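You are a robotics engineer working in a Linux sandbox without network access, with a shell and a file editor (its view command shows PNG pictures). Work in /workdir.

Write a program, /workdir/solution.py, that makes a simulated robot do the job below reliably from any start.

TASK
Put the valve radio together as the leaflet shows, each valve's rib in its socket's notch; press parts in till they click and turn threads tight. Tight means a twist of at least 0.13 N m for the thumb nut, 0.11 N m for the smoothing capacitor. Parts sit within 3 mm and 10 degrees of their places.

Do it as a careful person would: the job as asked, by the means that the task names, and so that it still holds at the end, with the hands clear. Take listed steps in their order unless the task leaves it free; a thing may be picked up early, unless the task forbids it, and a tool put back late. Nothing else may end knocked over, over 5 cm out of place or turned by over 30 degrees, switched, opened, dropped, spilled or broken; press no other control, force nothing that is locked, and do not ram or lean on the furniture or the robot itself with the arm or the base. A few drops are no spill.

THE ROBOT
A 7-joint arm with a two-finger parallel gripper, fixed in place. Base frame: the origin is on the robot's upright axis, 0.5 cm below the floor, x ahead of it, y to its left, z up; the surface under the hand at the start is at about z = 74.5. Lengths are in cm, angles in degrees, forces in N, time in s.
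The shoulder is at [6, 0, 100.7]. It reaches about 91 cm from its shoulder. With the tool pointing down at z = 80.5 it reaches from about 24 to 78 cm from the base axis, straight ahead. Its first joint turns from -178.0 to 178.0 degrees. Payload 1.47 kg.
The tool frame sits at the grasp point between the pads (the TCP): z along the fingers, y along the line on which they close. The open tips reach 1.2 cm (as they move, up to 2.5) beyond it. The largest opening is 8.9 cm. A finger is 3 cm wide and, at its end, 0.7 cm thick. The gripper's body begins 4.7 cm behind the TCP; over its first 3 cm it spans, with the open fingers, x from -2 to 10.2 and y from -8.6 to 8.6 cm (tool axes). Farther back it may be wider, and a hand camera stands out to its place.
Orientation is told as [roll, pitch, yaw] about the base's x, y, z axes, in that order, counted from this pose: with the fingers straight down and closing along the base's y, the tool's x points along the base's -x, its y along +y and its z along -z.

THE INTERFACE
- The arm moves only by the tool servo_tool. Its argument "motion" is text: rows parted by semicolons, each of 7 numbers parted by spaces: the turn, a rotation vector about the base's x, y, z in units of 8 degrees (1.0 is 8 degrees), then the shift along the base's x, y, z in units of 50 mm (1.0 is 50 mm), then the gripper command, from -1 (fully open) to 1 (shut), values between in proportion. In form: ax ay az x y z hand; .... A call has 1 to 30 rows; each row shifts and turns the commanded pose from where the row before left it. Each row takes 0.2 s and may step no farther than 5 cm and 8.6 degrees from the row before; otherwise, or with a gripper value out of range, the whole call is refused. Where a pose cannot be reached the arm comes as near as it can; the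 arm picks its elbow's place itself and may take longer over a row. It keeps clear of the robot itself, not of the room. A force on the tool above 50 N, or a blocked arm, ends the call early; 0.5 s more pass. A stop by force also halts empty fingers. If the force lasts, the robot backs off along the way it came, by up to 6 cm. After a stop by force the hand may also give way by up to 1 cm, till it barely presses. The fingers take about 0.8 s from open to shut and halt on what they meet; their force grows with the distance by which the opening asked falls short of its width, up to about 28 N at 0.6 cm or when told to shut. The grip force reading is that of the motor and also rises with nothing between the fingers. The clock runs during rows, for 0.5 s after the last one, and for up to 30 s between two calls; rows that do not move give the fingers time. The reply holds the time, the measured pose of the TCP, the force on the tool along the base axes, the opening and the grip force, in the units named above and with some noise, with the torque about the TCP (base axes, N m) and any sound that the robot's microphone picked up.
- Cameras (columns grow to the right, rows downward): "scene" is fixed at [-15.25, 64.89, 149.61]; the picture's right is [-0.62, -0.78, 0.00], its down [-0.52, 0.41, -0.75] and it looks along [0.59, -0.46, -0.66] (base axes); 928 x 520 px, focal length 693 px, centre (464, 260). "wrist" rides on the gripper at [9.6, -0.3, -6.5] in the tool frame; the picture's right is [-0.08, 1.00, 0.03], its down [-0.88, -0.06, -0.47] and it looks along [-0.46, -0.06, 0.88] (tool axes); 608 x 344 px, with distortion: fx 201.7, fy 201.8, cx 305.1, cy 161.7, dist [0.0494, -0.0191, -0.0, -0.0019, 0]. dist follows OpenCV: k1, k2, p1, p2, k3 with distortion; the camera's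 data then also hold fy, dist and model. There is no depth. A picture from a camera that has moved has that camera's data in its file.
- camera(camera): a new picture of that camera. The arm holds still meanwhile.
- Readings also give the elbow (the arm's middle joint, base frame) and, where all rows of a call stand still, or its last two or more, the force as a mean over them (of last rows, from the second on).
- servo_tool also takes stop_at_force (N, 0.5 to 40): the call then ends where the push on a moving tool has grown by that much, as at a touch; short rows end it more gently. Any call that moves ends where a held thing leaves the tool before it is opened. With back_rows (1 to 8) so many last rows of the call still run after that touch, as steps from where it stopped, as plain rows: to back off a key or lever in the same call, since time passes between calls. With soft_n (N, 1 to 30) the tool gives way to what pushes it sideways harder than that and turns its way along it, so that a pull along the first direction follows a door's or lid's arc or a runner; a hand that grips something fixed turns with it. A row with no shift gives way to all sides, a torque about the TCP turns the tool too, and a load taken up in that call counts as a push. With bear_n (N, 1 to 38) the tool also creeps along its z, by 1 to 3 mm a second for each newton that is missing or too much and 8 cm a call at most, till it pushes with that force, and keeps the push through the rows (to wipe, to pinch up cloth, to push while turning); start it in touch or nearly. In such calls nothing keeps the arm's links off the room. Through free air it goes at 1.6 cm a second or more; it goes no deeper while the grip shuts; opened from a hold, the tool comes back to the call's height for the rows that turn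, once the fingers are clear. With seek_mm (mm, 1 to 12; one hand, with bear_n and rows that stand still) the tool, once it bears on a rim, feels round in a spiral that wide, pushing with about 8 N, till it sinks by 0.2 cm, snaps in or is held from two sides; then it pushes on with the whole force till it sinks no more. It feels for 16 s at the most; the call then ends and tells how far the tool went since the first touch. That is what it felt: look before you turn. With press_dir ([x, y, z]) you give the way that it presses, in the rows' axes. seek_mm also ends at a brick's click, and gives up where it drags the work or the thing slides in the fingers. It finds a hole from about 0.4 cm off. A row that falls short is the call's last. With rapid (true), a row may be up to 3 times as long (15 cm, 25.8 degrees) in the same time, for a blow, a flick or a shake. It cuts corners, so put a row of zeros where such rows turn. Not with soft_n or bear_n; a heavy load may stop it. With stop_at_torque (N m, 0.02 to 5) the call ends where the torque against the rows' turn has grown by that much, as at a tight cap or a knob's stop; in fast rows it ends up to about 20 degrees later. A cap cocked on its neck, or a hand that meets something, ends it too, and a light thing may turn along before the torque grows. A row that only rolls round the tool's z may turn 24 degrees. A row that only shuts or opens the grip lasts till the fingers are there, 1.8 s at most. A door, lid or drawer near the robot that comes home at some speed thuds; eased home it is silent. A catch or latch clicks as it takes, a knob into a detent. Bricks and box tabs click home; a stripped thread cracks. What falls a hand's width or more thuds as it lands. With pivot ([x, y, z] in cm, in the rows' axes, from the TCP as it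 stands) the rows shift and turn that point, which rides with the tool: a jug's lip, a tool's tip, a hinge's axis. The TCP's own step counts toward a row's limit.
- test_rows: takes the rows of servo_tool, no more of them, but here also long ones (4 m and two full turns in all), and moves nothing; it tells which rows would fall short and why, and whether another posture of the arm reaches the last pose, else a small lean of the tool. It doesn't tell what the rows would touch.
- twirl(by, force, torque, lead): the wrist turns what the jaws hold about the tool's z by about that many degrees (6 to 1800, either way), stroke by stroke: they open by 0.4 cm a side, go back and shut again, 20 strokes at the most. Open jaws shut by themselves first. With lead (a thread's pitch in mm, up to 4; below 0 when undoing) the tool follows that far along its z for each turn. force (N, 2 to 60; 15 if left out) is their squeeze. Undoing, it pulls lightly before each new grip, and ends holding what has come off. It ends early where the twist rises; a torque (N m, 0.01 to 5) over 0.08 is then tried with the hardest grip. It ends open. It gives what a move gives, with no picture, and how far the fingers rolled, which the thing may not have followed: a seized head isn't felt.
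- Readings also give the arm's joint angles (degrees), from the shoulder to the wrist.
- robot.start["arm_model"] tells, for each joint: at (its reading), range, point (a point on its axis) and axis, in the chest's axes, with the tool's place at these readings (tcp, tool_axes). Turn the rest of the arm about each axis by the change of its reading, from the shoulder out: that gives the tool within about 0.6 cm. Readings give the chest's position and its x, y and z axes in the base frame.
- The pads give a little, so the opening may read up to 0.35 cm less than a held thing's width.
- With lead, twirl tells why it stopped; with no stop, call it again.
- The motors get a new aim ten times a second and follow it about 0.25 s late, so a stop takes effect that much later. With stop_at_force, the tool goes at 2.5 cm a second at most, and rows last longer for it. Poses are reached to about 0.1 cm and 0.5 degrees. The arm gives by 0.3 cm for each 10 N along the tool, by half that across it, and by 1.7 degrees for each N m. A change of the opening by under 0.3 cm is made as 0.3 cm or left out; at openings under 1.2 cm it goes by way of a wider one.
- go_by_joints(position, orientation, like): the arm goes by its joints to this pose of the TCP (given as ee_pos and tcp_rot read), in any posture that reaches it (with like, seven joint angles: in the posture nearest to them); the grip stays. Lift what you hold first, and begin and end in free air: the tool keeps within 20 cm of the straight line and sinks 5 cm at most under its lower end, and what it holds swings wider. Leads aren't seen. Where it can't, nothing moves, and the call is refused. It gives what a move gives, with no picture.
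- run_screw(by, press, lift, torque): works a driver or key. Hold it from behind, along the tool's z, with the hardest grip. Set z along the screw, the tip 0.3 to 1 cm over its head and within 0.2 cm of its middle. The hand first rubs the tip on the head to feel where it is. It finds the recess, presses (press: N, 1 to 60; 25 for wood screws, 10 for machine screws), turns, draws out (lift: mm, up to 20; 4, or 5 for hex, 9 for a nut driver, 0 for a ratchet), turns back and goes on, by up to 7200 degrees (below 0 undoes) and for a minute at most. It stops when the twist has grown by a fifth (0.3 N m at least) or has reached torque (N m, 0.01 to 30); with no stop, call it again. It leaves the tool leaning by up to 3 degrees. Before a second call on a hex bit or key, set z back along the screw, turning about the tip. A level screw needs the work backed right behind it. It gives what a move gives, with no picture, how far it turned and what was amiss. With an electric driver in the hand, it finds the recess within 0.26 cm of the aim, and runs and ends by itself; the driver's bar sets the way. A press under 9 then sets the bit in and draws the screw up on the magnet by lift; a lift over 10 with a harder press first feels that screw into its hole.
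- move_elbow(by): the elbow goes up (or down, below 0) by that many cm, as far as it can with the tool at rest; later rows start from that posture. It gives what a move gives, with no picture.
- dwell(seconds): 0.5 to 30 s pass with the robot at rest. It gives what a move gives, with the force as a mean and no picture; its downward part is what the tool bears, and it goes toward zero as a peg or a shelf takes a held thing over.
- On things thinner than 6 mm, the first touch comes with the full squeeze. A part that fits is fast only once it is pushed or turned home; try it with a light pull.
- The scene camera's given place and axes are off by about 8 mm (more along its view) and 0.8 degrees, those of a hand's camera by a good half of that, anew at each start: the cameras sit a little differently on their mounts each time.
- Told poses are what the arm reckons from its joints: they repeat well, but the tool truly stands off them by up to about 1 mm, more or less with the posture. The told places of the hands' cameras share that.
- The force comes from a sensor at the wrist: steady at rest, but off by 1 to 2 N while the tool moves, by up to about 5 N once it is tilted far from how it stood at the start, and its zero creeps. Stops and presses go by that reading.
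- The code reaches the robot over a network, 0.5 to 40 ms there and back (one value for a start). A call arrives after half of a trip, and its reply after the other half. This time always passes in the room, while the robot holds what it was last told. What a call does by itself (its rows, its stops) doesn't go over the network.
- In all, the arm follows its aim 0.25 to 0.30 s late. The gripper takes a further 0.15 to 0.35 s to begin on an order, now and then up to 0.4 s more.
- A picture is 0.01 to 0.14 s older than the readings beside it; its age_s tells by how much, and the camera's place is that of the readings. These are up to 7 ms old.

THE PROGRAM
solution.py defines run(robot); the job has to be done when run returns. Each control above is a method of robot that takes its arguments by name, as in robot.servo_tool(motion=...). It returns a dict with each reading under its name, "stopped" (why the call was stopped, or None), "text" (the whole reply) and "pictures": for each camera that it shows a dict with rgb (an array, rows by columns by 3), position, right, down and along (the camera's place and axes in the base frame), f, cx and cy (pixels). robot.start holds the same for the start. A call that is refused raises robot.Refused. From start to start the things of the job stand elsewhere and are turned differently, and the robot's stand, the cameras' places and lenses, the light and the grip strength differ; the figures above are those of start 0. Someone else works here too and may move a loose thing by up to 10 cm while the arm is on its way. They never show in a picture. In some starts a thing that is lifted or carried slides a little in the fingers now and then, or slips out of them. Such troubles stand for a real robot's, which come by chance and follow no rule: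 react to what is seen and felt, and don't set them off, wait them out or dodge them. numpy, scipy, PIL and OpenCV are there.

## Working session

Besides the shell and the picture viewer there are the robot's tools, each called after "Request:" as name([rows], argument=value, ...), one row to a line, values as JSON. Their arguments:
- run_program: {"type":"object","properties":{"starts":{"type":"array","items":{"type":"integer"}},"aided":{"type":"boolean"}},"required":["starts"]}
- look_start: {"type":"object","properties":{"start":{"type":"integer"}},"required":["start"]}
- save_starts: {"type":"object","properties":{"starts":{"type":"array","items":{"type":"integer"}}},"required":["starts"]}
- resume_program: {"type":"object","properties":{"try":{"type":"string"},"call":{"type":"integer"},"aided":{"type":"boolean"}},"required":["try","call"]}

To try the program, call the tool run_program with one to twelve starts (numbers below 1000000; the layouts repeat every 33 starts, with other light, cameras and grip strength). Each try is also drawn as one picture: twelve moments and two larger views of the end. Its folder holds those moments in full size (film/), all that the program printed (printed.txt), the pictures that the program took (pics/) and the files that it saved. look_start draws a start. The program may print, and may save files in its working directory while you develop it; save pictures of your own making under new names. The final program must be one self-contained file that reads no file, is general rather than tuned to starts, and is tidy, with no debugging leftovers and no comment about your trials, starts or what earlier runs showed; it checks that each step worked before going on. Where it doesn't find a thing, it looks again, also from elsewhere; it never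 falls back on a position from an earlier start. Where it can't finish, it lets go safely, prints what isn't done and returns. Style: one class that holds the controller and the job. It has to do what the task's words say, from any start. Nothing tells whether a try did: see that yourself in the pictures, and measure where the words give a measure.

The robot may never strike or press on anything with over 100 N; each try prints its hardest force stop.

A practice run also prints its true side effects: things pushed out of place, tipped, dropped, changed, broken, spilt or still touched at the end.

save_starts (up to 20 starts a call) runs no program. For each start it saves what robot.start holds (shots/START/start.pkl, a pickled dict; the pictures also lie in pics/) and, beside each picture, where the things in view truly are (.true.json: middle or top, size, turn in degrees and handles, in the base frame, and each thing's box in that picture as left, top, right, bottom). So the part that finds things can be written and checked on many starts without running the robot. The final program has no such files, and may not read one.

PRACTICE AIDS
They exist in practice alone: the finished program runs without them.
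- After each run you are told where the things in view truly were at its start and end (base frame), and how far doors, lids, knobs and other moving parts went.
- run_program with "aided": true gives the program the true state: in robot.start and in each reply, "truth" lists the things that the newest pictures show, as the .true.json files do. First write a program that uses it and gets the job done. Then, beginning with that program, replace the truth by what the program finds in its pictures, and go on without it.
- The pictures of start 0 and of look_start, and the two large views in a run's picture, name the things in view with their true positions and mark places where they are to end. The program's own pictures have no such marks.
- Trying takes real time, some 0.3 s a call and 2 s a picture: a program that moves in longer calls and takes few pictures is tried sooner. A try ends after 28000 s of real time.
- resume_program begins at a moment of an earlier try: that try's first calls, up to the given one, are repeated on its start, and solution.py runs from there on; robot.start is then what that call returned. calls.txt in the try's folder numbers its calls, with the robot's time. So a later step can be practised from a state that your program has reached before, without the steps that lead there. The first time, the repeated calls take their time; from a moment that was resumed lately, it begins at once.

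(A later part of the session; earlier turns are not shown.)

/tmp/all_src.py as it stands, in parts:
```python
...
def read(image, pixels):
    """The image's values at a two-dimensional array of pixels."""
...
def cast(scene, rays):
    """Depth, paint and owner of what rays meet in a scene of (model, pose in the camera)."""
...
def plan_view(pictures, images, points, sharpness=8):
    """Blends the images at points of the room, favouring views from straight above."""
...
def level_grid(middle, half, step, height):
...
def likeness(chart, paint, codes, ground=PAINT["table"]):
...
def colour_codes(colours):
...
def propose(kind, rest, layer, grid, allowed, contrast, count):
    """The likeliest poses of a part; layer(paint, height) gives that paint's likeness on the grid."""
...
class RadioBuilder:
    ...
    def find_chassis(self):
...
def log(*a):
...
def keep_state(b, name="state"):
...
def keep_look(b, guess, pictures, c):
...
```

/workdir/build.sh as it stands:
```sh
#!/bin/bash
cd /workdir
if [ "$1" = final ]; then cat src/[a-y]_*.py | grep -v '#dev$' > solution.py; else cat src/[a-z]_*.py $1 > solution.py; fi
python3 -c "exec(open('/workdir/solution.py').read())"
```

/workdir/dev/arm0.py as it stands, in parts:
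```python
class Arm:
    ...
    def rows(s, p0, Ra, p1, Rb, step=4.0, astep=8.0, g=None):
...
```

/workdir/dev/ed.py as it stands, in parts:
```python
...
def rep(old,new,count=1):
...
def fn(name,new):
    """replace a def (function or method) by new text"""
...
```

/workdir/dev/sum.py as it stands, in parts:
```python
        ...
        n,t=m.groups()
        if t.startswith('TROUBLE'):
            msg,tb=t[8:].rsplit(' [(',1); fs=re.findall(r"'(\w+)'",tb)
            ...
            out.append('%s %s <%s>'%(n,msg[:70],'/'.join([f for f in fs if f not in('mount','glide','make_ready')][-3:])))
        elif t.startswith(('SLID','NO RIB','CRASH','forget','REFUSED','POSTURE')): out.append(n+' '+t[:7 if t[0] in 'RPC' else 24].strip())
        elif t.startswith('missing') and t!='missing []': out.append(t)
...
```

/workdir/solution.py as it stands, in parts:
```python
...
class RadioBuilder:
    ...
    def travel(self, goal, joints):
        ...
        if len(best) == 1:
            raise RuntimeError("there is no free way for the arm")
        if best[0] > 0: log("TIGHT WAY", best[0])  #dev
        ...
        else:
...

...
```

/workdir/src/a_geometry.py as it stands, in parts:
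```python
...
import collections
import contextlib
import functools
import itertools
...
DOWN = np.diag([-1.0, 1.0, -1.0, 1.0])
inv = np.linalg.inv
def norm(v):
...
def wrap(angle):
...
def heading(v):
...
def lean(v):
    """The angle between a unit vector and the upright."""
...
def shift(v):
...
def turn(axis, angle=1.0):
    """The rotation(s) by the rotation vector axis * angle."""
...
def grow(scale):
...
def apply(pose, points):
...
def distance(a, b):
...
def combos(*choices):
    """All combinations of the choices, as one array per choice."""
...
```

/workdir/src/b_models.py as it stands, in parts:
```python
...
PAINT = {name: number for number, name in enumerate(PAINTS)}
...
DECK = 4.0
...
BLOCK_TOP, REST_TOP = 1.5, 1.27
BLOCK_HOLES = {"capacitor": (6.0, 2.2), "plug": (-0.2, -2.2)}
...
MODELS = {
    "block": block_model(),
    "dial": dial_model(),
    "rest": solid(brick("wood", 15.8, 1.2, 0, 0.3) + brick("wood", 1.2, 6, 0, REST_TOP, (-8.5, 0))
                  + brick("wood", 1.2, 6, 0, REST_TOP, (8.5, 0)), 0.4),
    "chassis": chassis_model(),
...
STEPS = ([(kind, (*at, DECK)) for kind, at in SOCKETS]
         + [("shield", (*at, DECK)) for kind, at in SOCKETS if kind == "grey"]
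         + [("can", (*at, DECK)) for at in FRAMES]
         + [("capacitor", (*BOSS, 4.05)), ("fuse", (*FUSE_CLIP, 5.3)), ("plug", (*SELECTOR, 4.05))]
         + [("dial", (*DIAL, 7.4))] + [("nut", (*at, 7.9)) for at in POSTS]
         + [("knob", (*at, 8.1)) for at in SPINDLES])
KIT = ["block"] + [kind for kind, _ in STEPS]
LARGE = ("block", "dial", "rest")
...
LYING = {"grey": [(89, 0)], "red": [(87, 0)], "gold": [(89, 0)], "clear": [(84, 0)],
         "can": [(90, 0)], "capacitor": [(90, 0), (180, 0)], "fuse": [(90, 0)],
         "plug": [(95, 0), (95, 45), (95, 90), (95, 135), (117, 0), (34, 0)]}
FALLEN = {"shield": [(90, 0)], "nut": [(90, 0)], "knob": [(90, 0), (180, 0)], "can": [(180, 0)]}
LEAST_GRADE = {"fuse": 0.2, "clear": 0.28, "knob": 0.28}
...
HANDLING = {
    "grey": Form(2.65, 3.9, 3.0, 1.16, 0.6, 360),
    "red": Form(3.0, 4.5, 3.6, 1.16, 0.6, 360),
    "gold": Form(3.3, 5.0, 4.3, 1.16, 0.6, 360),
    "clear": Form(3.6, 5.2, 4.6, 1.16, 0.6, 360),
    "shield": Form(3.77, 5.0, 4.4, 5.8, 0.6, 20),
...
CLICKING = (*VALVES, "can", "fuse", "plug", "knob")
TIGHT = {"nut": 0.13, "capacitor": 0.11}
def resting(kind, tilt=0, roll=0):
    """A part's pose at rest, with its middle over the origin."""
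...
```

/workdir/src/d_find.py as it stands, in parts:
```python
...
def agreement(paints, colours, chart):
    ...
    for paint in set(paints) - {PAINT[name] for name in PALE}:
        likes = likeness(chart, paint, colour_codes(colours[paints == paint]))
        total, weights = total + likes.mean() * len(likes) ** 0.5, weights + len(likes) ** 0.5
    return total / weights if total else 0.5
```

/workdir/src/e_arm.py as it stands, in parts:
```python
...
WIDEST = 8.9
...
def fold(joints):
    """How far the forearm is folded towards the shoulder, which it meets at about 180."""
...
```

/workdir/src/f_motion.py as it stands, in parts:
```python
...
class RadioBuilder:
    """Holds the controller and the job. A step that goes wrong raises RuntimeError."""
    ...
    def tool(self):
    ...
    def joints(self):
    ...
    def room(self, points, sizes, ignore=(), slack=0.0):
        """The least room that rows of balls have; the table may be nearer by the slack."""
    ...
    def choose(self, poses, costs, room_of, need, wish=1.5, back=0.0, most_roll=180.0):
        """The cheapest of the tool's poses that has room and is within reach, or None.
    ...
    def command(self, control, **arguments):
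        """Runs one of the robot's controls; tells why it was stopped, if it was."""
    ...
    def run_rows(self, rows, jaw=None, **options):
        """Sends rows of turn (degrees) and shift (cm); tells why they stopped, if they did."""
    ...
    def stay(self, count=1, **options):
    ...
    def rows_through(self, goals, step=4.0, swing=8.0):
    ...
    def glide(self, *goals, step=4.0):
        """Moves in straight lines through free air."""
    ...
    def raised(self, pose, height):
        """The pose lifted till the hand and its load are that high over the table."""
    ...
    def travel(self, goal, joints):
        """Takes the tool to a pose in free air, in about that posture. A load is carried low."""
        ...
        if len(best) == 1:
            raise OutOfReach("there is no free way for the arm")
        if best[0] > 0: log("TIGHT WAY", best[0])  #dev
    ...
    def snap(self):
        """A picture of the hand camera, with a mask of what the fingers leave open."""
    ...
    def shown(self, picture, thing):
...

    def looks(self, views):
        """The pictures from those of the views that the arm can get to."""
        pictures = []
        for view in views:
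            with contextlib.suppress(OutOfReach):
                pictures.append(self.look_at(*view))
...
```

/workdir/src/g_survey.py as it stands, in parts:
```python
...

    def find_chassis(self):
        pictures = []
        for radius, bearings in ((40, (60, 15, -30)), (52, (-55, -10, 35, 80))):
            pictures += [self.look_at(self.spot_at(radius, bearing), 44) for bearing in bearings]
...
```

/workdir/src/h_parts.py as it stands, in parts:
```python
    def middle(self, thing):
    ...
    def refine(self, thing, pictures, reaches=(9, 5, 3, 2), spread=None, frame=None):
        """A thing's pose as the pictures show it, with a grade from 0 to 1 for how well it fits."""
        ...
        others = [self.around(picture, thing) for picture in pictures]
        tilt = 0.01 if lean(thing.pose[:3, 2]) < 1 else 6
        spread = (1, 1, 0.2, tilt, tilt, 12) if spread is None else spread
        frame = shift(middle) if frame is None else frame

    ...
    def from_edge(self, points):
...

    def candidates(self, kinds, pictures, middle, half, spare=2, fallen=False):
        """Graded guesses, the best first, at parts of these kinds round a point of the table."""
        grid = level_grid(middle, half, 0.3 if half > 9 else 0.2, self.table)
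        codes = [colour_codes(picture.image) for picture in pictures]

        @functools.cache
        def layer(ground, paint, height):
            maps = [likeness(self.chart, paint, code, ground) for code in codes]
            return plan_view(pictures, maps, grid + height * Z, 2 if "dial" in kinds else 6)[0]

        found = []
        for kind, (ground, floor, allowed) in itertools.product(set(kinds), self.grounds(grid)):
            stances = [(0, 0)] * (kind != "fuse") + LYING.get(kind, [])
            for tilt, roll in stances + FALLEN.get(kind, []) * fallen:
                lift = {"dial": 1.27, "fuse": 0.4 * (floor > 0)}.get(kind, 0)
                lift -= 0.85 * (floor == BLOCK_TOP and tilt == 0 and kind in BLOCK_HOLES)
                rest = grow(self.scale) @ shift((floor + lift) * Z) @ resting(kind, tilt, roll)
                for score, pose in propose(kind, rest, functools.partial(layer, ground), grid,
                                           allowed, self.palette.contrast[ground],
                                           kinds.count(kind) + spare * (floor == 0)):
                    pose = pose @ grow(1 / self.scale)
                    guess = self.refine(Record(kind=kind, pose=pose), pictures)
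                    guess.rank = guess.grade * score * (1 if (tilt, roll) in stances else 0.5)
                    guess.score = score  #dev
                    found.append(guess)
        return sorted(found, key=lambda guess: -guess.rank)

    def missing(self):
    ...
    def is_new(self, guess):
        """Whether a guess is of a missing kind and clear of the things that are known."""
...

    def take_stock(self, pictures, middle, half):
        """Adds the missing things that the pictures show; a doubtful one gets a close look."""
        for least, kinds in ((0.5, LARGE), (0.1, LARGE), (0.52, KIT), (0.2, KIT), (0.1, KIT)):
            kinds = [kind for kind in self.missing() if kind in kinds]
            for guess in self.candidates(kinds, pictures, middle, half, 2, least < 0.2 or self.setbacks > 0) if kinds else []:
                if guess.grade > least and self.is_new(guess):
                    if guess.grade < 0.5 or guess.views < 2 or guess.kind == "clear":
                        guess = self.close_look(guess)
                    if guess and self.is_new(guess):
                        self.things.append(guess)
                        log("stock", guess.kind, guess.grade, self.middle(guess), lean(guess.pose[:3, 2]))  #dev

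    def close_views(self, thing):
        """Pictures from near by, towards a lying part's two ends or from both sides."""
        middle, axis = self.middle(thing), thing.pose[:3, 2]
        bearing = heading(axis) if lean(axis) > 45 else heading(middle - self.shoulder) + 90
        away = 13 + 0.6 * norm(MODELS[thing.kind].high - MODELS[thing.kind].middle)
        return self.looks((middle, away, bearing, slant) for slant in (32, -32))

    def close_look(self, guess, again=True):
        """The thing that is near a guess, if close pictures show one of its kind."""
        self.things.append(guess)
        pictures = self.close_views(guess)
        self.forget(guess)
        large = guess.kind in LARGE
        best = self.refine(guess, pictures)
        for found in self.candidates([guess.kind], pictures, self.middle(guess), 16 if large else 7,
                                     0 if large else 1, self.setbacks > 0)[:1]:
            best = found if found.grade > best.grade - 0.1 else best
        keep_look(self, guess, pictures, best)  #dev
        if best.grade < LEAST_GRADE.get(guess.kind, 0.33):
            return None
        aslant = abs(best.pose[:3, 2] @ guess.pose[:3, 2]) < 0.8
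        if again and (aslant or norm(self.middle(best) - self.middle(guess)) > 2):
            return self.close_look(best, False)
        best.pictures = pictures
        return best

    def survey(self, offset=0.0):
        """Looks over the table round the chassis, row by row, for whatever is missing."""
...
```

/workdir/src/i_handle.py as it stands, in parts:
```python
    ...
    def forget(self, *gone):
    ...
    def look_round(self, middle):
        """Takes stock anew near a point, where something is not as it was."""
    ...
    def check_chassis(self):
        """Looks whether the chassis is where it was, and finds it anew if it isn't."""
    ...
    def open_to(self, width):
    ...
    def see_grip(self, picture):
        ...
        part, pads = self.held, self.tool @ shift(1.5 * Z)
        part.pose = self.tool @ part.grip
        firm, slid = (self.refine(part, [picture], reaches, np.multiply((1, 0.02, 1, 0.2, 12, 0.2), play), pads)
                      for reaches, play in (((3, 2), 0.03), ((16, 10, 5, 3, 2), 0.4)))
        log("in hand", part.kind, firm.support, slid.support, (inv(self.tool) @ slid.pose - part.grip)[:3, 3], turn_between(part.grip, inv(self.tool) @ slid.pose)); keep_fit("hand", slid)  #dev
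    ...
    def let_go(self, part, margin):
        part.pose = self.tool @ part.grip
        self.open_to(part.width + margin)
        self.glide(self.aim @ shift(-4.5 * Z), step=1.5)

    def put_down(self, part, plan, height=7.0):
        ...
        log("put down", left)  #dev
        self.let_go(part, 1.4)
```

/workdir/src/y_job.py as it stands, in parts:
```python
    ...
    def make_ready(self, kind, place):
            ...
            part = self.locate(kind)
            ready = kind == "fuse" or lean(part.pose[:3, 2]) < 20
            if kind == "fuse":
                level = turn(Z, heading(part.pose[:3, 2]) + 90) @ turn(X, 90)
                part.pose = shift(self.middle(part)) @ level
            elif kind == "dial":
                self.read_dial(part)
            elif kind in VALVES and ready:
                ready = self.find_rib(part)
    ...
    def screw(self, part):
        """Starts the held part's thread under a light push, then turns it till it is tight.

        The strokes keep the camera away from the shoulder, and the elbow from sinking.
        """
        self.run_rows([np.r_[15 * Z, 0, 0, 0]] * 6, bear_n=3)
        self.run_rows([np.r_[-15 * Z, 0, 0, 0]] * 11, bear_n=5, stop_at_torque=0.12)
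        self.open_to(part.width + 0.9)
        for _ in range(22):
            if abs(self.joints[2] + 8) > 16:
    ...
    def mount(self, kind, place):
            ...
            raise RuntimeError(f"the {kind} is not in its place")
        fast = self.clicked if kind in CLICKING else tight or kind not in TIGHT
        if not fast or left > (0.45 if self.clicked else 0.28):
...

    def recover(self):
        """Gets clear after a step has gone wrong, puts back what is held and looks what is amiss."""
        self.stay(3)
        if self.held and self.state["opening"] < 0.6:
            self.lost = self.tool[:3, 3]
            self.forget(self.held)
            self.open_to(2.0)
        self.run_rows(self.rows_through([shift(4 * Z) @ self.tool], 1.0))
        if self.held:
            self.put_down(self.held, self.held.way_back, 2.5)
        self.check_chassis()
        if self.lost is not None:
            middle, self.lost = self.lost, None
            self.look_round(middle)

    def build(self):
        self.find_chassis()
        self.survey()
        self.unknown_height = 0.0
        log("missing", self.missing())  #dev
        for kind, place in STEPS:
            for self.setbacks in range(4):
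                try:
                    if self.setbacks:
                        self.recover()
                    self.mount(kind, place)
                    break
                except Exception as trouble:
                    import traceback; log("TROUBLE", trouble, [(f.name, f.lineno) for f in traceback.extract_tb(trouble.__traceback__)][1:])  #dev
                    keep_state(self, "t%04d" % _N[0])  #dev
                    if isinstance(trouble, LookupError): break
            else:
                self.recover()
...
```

```bash
cd /workdir && python3 - <<'E'
exec(open('dev/ed.py').read())
rep('''import contextlib
''','')
rep('''raise OutOfReach("there is no free way for the arm")''','''raise RuntimeError("there is no free way for the arm")''')
fn('look_at','''
    def viewpoint(self, target, away, bearing=0.0, slant=0.0, spin=None):
        """A pose for looking at a point from about that distance, bearing and slant, or None."""
        more, swerve, tilt, roll = combos((0, 3, 7, 12), (0, -18, 18, -36, 36),
                                          (0, -18, 18, -36, 36), range(0, 360, 30))
        cameras = (shift(target) @ turn(Z, bearing) @ turn(Y, slant + tilt) @ turn(X, swerve)
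                   @ shift((away + more)[:, None] * Z) @ turn(Z, roll) @ DOWN @ turn(X, -5))
        poses = cameras @ inv(self.eye)
        costs = more / 5 + np.hypot(swerve, tilt) / 20 + (lean(-poses[:, :3, 2]) / 60) ** 2
        if spin is not None:
            costs += np.abs(wrap(heading(poses[:, :3, 0]) - spin)) / 60
        return self.choose(poses, costs, self.hand_room, 1.5, 2.4)

    def look_from(self, viewpoint):
        if viewpoint is None:
            raise RuntimeError("there is no place to look from")
        self.travel(viewpoint.pose, viewpoint.joints)
        self.stay()
        return self.snap()

    def look_at(self, *view):
        return self.look_from(self.viewpoint(*view))
''')
fn('looks','''
    def looks(self, views):
        """The pictures from those of the views that are within reach."""
        return list(map(self.look_from, filter(None, itertools.starmap(self.viewpoint, views))))
''')
fn('likeness','')
rep('''        likes = likeness(chart, paint, colour_codes(colours[paints == paint]))
''','''        codes = colour_codes(colours[paints == paint])
        likes = chart[paint, codes] * (1 - 0.85 * chart[PAINT["table"], codes])
''')
rep('''        tilt = 0.01 if lean(thing.pose[:3, 2]) < 1 else 6
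        spread = (1, 1, 0.2, tilt, tilt, 12) if spread is None else spread
''','''        if spread is None:
            tilt = 0.01 if lean(thing.pose[:3, 2]) < 1 else 6
            askew = self.on_deck(middle) or (thing.kind == "dial" and self.setbacks)
            spread = (1, 1, 0.8, 15, 15, 12) if askew else (1, 1, 0.2, tilt, tilt, 12)
''')
fn('grounds','''
    def over(self, thing, points):
        """Which of the points lie within a thing's outline, as seen from above."""
        local = apply(inv(thing.pose), points)[..., :2] / self.scale
        return np.all(np.abs(local) < MODELS[thing.kind].high[:2], -1)

    def on_deck(self, points):
        return self.over(self.chassis, points)

    def grounds(self, grid, fallen=False):
        """What a part may rest on: paint, height, and the points of the grid that are open."""
        behind = apply(inv(self.leaflet.pose), grid)
        hidden = (behind[..., 2] < 1) & (np.abs(behind[..., 0]) < 25.5)
        grounds = [("table", 0.0, (self.from_edge(grid) > 0.4) & ~hidden)]
        for thing in self.things:
            if thing.kind == "block":
                grounds.append(("wood", BLOCK_TOP, self.over(thing, grid)))
            elif fallen and thing.kind == "chassis":
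                grounds.append(("deck", DECK + 0.3, self.over(thing, grid)))
            elif fallen and thing.kind == "dial" and hasattr(thing, "seat"):
                grounds.append(("brown", 7.9, self.over(thing, grid)))
        for _, height, inside in grounds:
            points = grid.reshape(-1, 1, 3) + (height * self.scale + 1.6) * Z
            inside &= self.room(points, 0.0, slack=99).reshape(inside.shape) > 0.4
        return [ground for ground in grounds if ground[2].any()]

    def foreseen(self, picture, codes):
        """For each pixel, from 0 to 1: how well its colour suits what is known to be about there."""
        scene = [self.shown(picture, thing) for thing in self.things if thing.kind != "leaflet"]
        paints = cast(scene, self.lens.rays.reshape(-1, 3))[1].reshape(self.lens.rays.shape[:2])
        paints = cv2.resize(np.uint8(paints), self.lens.size, interpolation=cv2.INTER_NEAREST)
        return np.max([self.chart[np.roll(paints, step, (0, 1)), codes]
                       for step in itertools.product((-2, 2), repeat=2)], 0)
''')
fn('candidates','''
    def candidates(self, kinds, pictures, middle, half, spare=2, fallen=False):
        """Graded guesses, the best first, at parts of these kinds round a point of the table."""
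        grid = level_grid(middle, half, 0.3 if half > 9 else 0.2, self.table)
        codes = [colour_codes(picture.image) for picture in pictures]
        novel = [1 - 0.85 * self.foreseen(*pair) for pair in zip(pictures, codes)]

        @functools.cache
        def layer(paint, height):
            maps = [self.chart[paint, code] * weight for code, weight in zip(codes, novel)]
            return plan_view(pictures, maps, grid + height * Z, 2 if "dial" in kinds else 6)[0]

        found = []
        grounds = self.grounds(grid, fallen) if pictures else []
        for kind, (ground, floor, allowed) in itertools.product(set(kinds), grounds):
            count = kinds.count(kind) + spare * (ground in ("table", "deck"))
            for rest, odds in stances(kind, ground, fallen):
                rest = grow(self.scale) @ shift(floor * Z) @ rest
                for score, pose in propose(kind, rest, layer, grid, allowed,
                                           self.palette.contrast[PAINT[ground]], count):
                    guess = self.refine(Record(kind=kind, pose=pose @ grow(1 / self.scale)), pictures)
                    guess.rank = guess.grade * score * odds
                    guess.score = score  #dev
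                    found.append(guess)
        return sorted(found, key=lambda guess: -guess.rank)
''')
open('src/b_models.py','a').write('''
def stances(kind, ground, fallen):
    """The poses in which a part may be found on a ground, each with its odds."""
    usual = [(0, 0)] * (kind != "fuse") + LYING.get(kind, [])
    for tilt, roll in usual + FALLEN.get(kind, []) * fallen:
        lifts = [0.0]
        if kind == "dial":
            lifts = [0.0, REST_TOP, 3.5] if fallen else [REST_TOP]
        elif ground == "wood":
            lifts = [0.4 * (kind == "fuse") - 0.85 * (tilt == 0 and kind in BLOCK_HOLES)]
        for lift in lifts:
            yield shift(lift * Z) @ resting(kind, tilt, roll), 1 if (tilt, roll) in usual else 0.5


''')
fn('take_stock','''
    def take_stock(self, pictures, middle, half):
        """Adds the missing things that the pictures show; a doubtful one gets a close look."""
        for least, kinds, spare in ((0.5, LARGE, 2), (0.1, LARGE, 2), (0.52, KIT, 2), (0.2, KIT, 3),
                                    (0.1, KIT, 5)):
            kinds, misses = [kind for kind in self.missing() if kind in kinds], []
            for guess in kinds and self.candidates(kinds, pictures, middle, half, spare,
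                                                   self.setbacks > 0):
                at = self.middle(guess)
                tried = [norm(at - place) < 3 for kind, place in misses if kind == guess.kind]
                if guess.grade > least and self.is_new(guess) and not any(tried) and len(tried) < 3:
                    if guess.grade < 0.5 or guess.views < 2 or guess.kind == "clear":
                        misses.append((guess.kind, at))
                        guess = self.close_look(guess)
                    if guess and self.is_new(guess):
                        self.things.append(guess)
                        log("stock", guess.kind, guess.grade, self.middle(guess), lean(guess.pose[:3, 2]))  #dev
''')
fn('close_look','''
    def close_look(self, guess, again=True):
        """The thing that is near a guess, if close pictures show one of its kind."""
        known = any(guess is thing for thing in self.things)
        self.things.append(guess)
        pictures = self.close_views(guess)
        self.forget(guess)
        large = guess.kind in LARGE
        best = self.refine(guess, pictures)
        for found in self.candidates([guess.kind], pictures, self.middle(guess), 16 if large else 7,
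                                     0 if large else 1, self.setbacks > 0)[:1]:
            best = found if found.grade > best.grade - 0.1 else best
        keep_look(self, guess, pictures, best)  #dev
        aslant = abs(best.pose[:3, 2] @ guess.pose[:3, 2]) < 0.8
        moved = aslant or norm(self.middle(best) - self.middle(guess)) > 2
        if best.grade < LEAST_GRADE.get(guess.kind, 0.33) * (0.7 if known and not moved else 1):
            return None
        best.pictures = pictures
        return self.close_look(best, False) if again and moved else best
''')
rep('''            ready = kind == "fuse" or lean(part.pose[:3, 2]) < 20
''','''            ready = kind == "fuse" or lean(part.pose[:3, 2]) < 20
            ready = kind == "dial" or (ready and not self.on_deck(self.middle(part)))
''')
rep('''        fast = self.clicked if''','''        if kind == "dial":
            self.things += filter(None, [self.close_look(Record(kind="rest", pose=self.dial_home))])
        fast = self.clicked if''')
fn('recover','''
    def recover(self):
        """Gets clear after a step has gone wrong, puts back what is held and looks what is amiss."""
        self.failures.append(self.bound_for)
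        self.stay(3)
        if self.held and self.state["opening"] < 0.6:
            self.lost = self.tool[:3, 3]
            self.forget(self.held)
            self.open_to(2.0)
        if fold(self.joints[None])[0] > 177:
            self.command("move_elbow", by=5)
        self.run_rows(self.rows_through([shift(4 * Z) @ self.tool], 1.0))
        if self.held:
            self.put_down(self.held, self.held.way_back, 2.5)
        self.check_chassis()
        if self.lost is not None:
            middle, self.lost = self.lost, None
            self.look_round(middle)
''')
E
grep -n "dial_home" src/*.py; tail -5 src/b_models.py | cat -A | tail -4; sed -n '/^def resting/,/^def stances/p' src/b_models.py | tail -4
```

```text
src/y_job.py:150:            self.things += filter(None, [self.close_look(Record(kind="rest", pose=self.dial_home))])
        for lift in lifts:$
            yield shift(lift * Z) @ resting(kind, tilt, roll), 1 if (tilt, roll) in usual else 0.5$
$
$



def stances(kind, ground, fallen):
```

```bash
cd /workdir && python3 - <<'E'
exec(open('dev/ed.py').read())
fn('pull_on','''
    def reach_round(self, part):
        """Brings the open fingers round a part in its seat."""
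        self.open_to(part.width + 0.9)
        if distance(self.tool, part.hold.pose) > 0.5:
            self.travel(part.hold.pose @ shift(-4.5 * Z), part.hold.joints)
            self.feel_to(part.hold.pose, 6, 0.4)

    def pull_on(self, part):
        """Grips a mounted part again and tries it with a light pull; if it is loose, keeps it."""
        self.reach_round(part)
        self.held = part
        self.stay()
        if self.feel_to(shift(1.5 * Z) @ self.aim, 4) < 0.9:
            del part.seat
            self.rise(HANDLING[part.kind].entry)
            raise RuntimeError(f"the {part.kind} is not fast")
        self.glide(part.hold.pose, step=0.2)
        self.let_go(part, 0.9)
''')
fn('mount','''
    def insert(self, kind, place):
        """Brings a part into its seat, and presses it in or starts its thread."""
        part, plan = self.make_ready(kind, place)
        keep_state(self, "s%04d" % _N[0])  #dev
        seat = inv(self.chassis.pose) @ plan.goal
        self.take(part, plan)
        self.travel(shift((HANDLING[kind].entry + 2.5) * Z) @ plan.leave.pose, plan.leave.joints)
        self.sounds = ""
        self.lead_in(part, seat)
        part.seat, part.place, part.hold = seat, place, Record(pose=self.tool, joints=self.joints)
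        if kind in TIGHT:
            self.run_rows([np.r_[15 * Z, 0, 0, 0]] * 6, bear_n=3)
            self.run_rows([np.r_[-15 * Z, 0, 0, 0]] * 11, bear_n=5, stop_at_torque=0.12)
        elif kind not in ("fuse", "dial"):
            self.press((8, 16) if kind == "shield" else (8, 16, 24))
        part.pose, part.hold = self.chassis.pose @ seat, Record(pose=self.tool, joints=self.joints)
        return part

    def mount(self, kind, place):
        """Does one step of the leaflet, or what is left of it, and feels whether the part is home."""
        placed = [thing for thing in self.things
                  if hasattr(thing, "seat") and (thing.kind, thing.place) == (kind, place)]
        part = placed[0] if placed else self.insert(kind, place)
        self.reach_round(part)
        tight = kind in TIGHT and self.screw(part)
        self.let_go(part, 0.9)
        forces = (8, 16, 24, 31, 38, 38, 44) * (kind in CLICKING and not self.clicked)
        left = self.push_on(part, forces)
        log("DONE", kind, tight or self.clicked, left)  #dev
        if left < -0.3:
            self.forget(part)
            self.lost = self.middle(part)
            raise RuntimeError(f"the {kind} is not in its place")
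        fast = self.clicked if kind in CLICKING else tight or kind not in TIGHT
        if not fast or left > (0.45 if self.clicked else 0.28):
            self.pull_on(part)
            self.doubts.append(f"the {kind} holds, but may not be fully home")
        if kind == "dial":
            rest = Record(kind="rest", pose=shift(-REST_TOP * Z) @ part.way_back.goal)
            self.things += filter(None, [self.close_look(rest, False)])
''')
rep('''        """Starts the held part's thread under a light push, then turns it till it is tight.

        The strokes keep the camera away from the shoulder, and the elbow from sinking.
        """
        self.run_rows([np.r_[15 * Z, 0, 0, 0]] * 6, bear_n=3)
        self.run_rows([np.r_[-15 * Z, 0, 0, 0]] * 11, bear_n=5, stop_at_torque=0.12)
        self.open_to(part.width + 0.9)
''','''        """Turns a part till it is tight, in strokes that keep the hand's camera and the forearm
        away from the shoulder."""
''')
rep('''        part.pose = self.tool @ part.grip
        self.open_to(part.width + margin)
''','''        self.open_to(part.width + margin)
''')
rep('''        self.let_go(part, 1.4)
''','''        part.pose = self.tool @ part.grip
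        self.let_go(part, 1.4)
''')
rep('''            self.things += filter(None, [self.close_look(rest, False)])
''','''            rest = self.close_look(rest, False)
            self.things += [rest] if rest else []
''')
fn('recover','''
    # ---- setbacks and the whole job

    def get_clear(self):
        """Frees the hand after a step has gone wrong; a loose part that it holds is put back."""
        self.stay(3)
        if self.held and self.state["opening"] < 0.6:
            self.lost = self.tool[:3, 3]
            self.forget(self.held)
            self.open_to(2.0)
        elif hasattr(self.held, "seat"):
            self.open_to(self.held.width + 0.9)
        if fold(self.joints[None])[0] > 177:
            self.command("move_elbow", by=5)
        self.run_rows(self.rows_through([shift(4 * Z) @ self.tool], 1.0))
        if self.held:
            self.put_down(self.held, self.held.way_back, 2.5)

    def recover(self):
        self.failures.append(self.bound_for)
        self.get_clear()
        if not self.unknown_height:
            self.check_chassis()
        if self.lost is not None:
            middle, self.lost = self.lost, None
            self.look_round(middle)

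    def attempt(self, step, *arguments):
        """Does a step; after a setback, looks what is amiss and tries again."""
        self.failures = []
        for self.setbacks in itertools.count():
            try:
                if self.setbacks:
                    self.recover()
                return step(*arguments)
            except RuntimeError as trouble:
                import traceback; log("TROUBLE", trouble, [(f.name, f.lineno) for f in traceback.extract_tb(trouble.__traceback__)][1:])  #dev
                keep_state(self, "t%04d" % _N[0])  #dev
                if self.setbacks >= 6:
                    raise
                print(f"Trying again, as {trouble}.")

    def withdraw(self):
        """Sets down whatever is still held, and lifts the hand away from the work."""
        try:
            self.get_clear()
        except RuntimeError:
            if self.held:
                self.feel_to(shift((self.table - self.tool[2, 3]) * Z) @ self.tool, 3, 0.4)
                self.open_to(self.held.width + 1.4)
        self.run_rows(self.rows_through([self.raised(self.tool, 20)], 1.5))
''')
fn('build','''
    def build(self):
        steps = list(STEPS)
        try:
            self.attempt(self.find_chassis)
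            self.attempt(self.survey)
            self.unknown_height = 0.0
            while steps:
                self.attempt(self.mount, *steps[0])
                del steps[0]
        except (RuntimeError, LookupError) as trouble:
            import traceback; log("GIVE UP", traceback.format_exc())  #dev
            print(f"Stopped, as {trouble}. Not done:", ", ".join(kind for kind, _ in steps))
        for doubt in self.doubts:
            print(f"Not certain: {doubt}.")
        self.withdraw()
''')
rep('''                print(f"Trying again, as {trouble}.")
''','''                continue  #dev
                print(f"Trying again, as {trouble}.")
''')
rep('''    def find_chassis(self):
        pictures = []
''','''    def find_chassis(self):
        pictures, self.things, self.unknown_height = [], [], 30.0
''')
E
cat > dev/exp.py <<'E'

def _drop_test():
    plain_travel, plain_take, plain_attempt = RadioBuilder.travel, RadioBuilder.take, RadioBuilder.attempt
    import sys
    def travel(self, goal, joints):
        if self.held and not self.setbacks and sys._getframe(1).f_code.co_name == "insert":
            rows_of = self.run_rows
            def run_rows(rows, jaw=None, **o):
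                at = self.tool[:3, 3] + np.cumsum([r[3:] for r in rows], 0); ok = np.flatnonzero(self.on_deck(at))
                if not len(ok): return rows_of(rows, jaw, **o)
                k = self.dice.choice(ok); rows_of(rows[:k + 1]); del self.run_rows
                log("DROP", self.held.kind, self.tool[:3, 3] - self.table * Z)
                self.stay(2, jaw=1 - 2 * min(self.held.width + 1.0, WIDEST) / WIDEST)
                raise RuntimeError("dropped on purpose")
            self.run_rows = run_rows
            try: return plain_travel(self, goal, joints)
            finally: self.__dict__.pop("run_rows", None)
        return plain_travel(self, goal, joints)
    def attempt(self, step, *a):
        try: return plain_attempt(self, step, *a)
        except Exception as e:
            import traceback; log("GIVE UP", a[:1], e, [(f.name, f.lineno) for f in traceback.extract_tb(e.__traceback__)][-3:])
            try: self.get_clear()
            except Exception: pass
    RadioBuilder.travel, RadioBuilder.attempt = travel, attempt
_drop_test()
E
sed -i "s/'POSTURE')): out/'POSTURE','GIVE')): out/; s/else 24\]/else 60 if t[0]=='G' else 24]/" dev/sum.py; sed -i "s/        if t.startswith('TROUBLE'):/        if t.startswith('TROUBLE dropped'): pass\n        elif t.startswith('TROUBLE'):/" dev/sum.py
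./build.sh; python3 dev/det.py 35 36 40 43 34 21 22 27 | cut -c1-250; python3 dev/looks.py 016_start3,016_start4[134] nut,knob,grey,clear,shield,fuse,can,plug | cut -c1-260
```

```text
35 missing [] bad [] looks shield0.61 grey0.75 grey0.69 clear0.69 fuse0.3 31
36 missing [] bad [] looks clear0.65 fuse0.31 33
43 missing [] bad [] looks dial0.48 clear0.54 shield0.49 shield0.31 fuse0.32 35
40 missing [] bad [('dial', 1.0, 0.22), ('nut', 0.4, 0.86), ('gold', 0.3, 0.81), ('can', 0.3, 0.81), ('grey', 0.4, 0.78), ('knob', 0.3, 0.88), ('clear', 0.3, 0.74)] looks dial0.22 clear0.74 plug0.47 fuse0.39FALSE fuse0.33 41
34 missing [] bad [] looks clear0.59 fuse0.3 31
21 missing [] bad [] looks knob0.84 clear0.72 grey0.42 fuse0.32 35
22 missing [] bad [] looks clear0.65 fuse0.28 32
27 missing [] bad [] looks clear0.65 fuse0.31 31
('can', False) 27 grade [0.39 0.77] err [-0.02  0.02 -0.13] [0.05 0.05 0.06] tilt 0.0 [('34', 567, 0.39), ('34', 740, 0.21)]
('can', True) 40 grade [0.49 0.69] err [-0.    0.01  0.  ] [0.07 0.06 0.09] tilt 2.5 []
('clear', False) 10 grade [0.46 0.7 ] err [ 0.    0.02 -0.12] [0.05 0.07 0.06] tilt 0.0 [('37', 375, 0.32)]
('clear', True) 26 grade [0.46 0.7 ] err [-0.09 -0.03 -0.02] [0.05 0.09 0.07] tilt -0.9 []
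('grey', False) 20 grade [0.6  0.73] err [-0.02  0.02 -0.03] [0.07 0.09 0.04] tilt 0.0 []
('grey', True) 27 grade [0.72 0.8 ] err [-0.03 -0.08  0.02] [0.04 0.07 0.05] tilt -0.9 []
('knob', False) 20 grade [0.79 0.87] err [-0.01 -0.01 -0.02] [0.05 0.06 0.06] tilt 0.0 []
('nut', False) 33 grade [0.68 0.84] err [0.03 0.   0.  ] [0.04 0.04 0.06] tilt 0.0 [('43', 1046, 0.02)]
('nut', True) 19 grade [0.76 0.8 ] err [-0.02  0.03 -0.11] [0.03 0.04 0.02] tilt 0.2 [('33', 1067, 0.55), ('33', 1085, 0.55), ('33', 1205, 0.57), ('33', 1220, 0.62), ('33', 1258, 0.61), ('33', 1274, 0.59), ('33', 1291, 0.61), ('33', 1334, 0.6), ('33', 1392, 0.
('plug', True) 2 grade [0.74 0.77] err [ 0.05 -0.    0.01] [0.   0.01 0.01] tilt -0.2 []
('shield', False) 33 grade [0.35 0.7 ] err [0.01 0.03 0.  ] [0.04 0.05 0.05] tilt 0.0 [('43', 592, 0.35)]
('shield', True) 2 grade [0.45 0.5 ] err [ 0.05 -0.01 -0.05] [0.   0.04 0.03] tilt 0.6 []
```

```bash
cd /workdir && ls && wc -l src/*.py solution.py && cat build.sh && ls runs | tail -30
```

```text
build.sh
dev
pics
runs
shots
solution.py
src
src_old1
src_old2
start0
v
    96 src/a_geometry.py
   226 src/b_models.py
   201 src/c_vision.py
   162 src/d_find.py
   120 src/e_arm.py
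   316 src/f_motion.py
    78 src/g_survey.py
   172 src/h_parts.py
   354 src/i_handle.py
   239 src/y_job.py
    55 src/z_dev.py
  2019 solution.py
  4038 total
#!/bin/bash
cd /workdir
if [ "$1" = final ]; then cat src/[a-y]_*.py | grep -v '#dev$' > solution.py; else cat src/[a-z]_*.py $1 > solution.py; fi
python3 -c "exec(open('/workdir/solution.py').read())"
012_start13
012_start14
012_start15
012_start16
012_start17
012_start18
012_start20
012_start21
013_start14
014_start0
015_start21
015_start22
015_start23
015_start24
015_start25
015_start26
015_start27
015_start28
016_start33
016_start34
016_start35
016_start36
016_start37
016_start38
016_start39
016_start40
016_start41
016_start42
016_start43
016_start44
```

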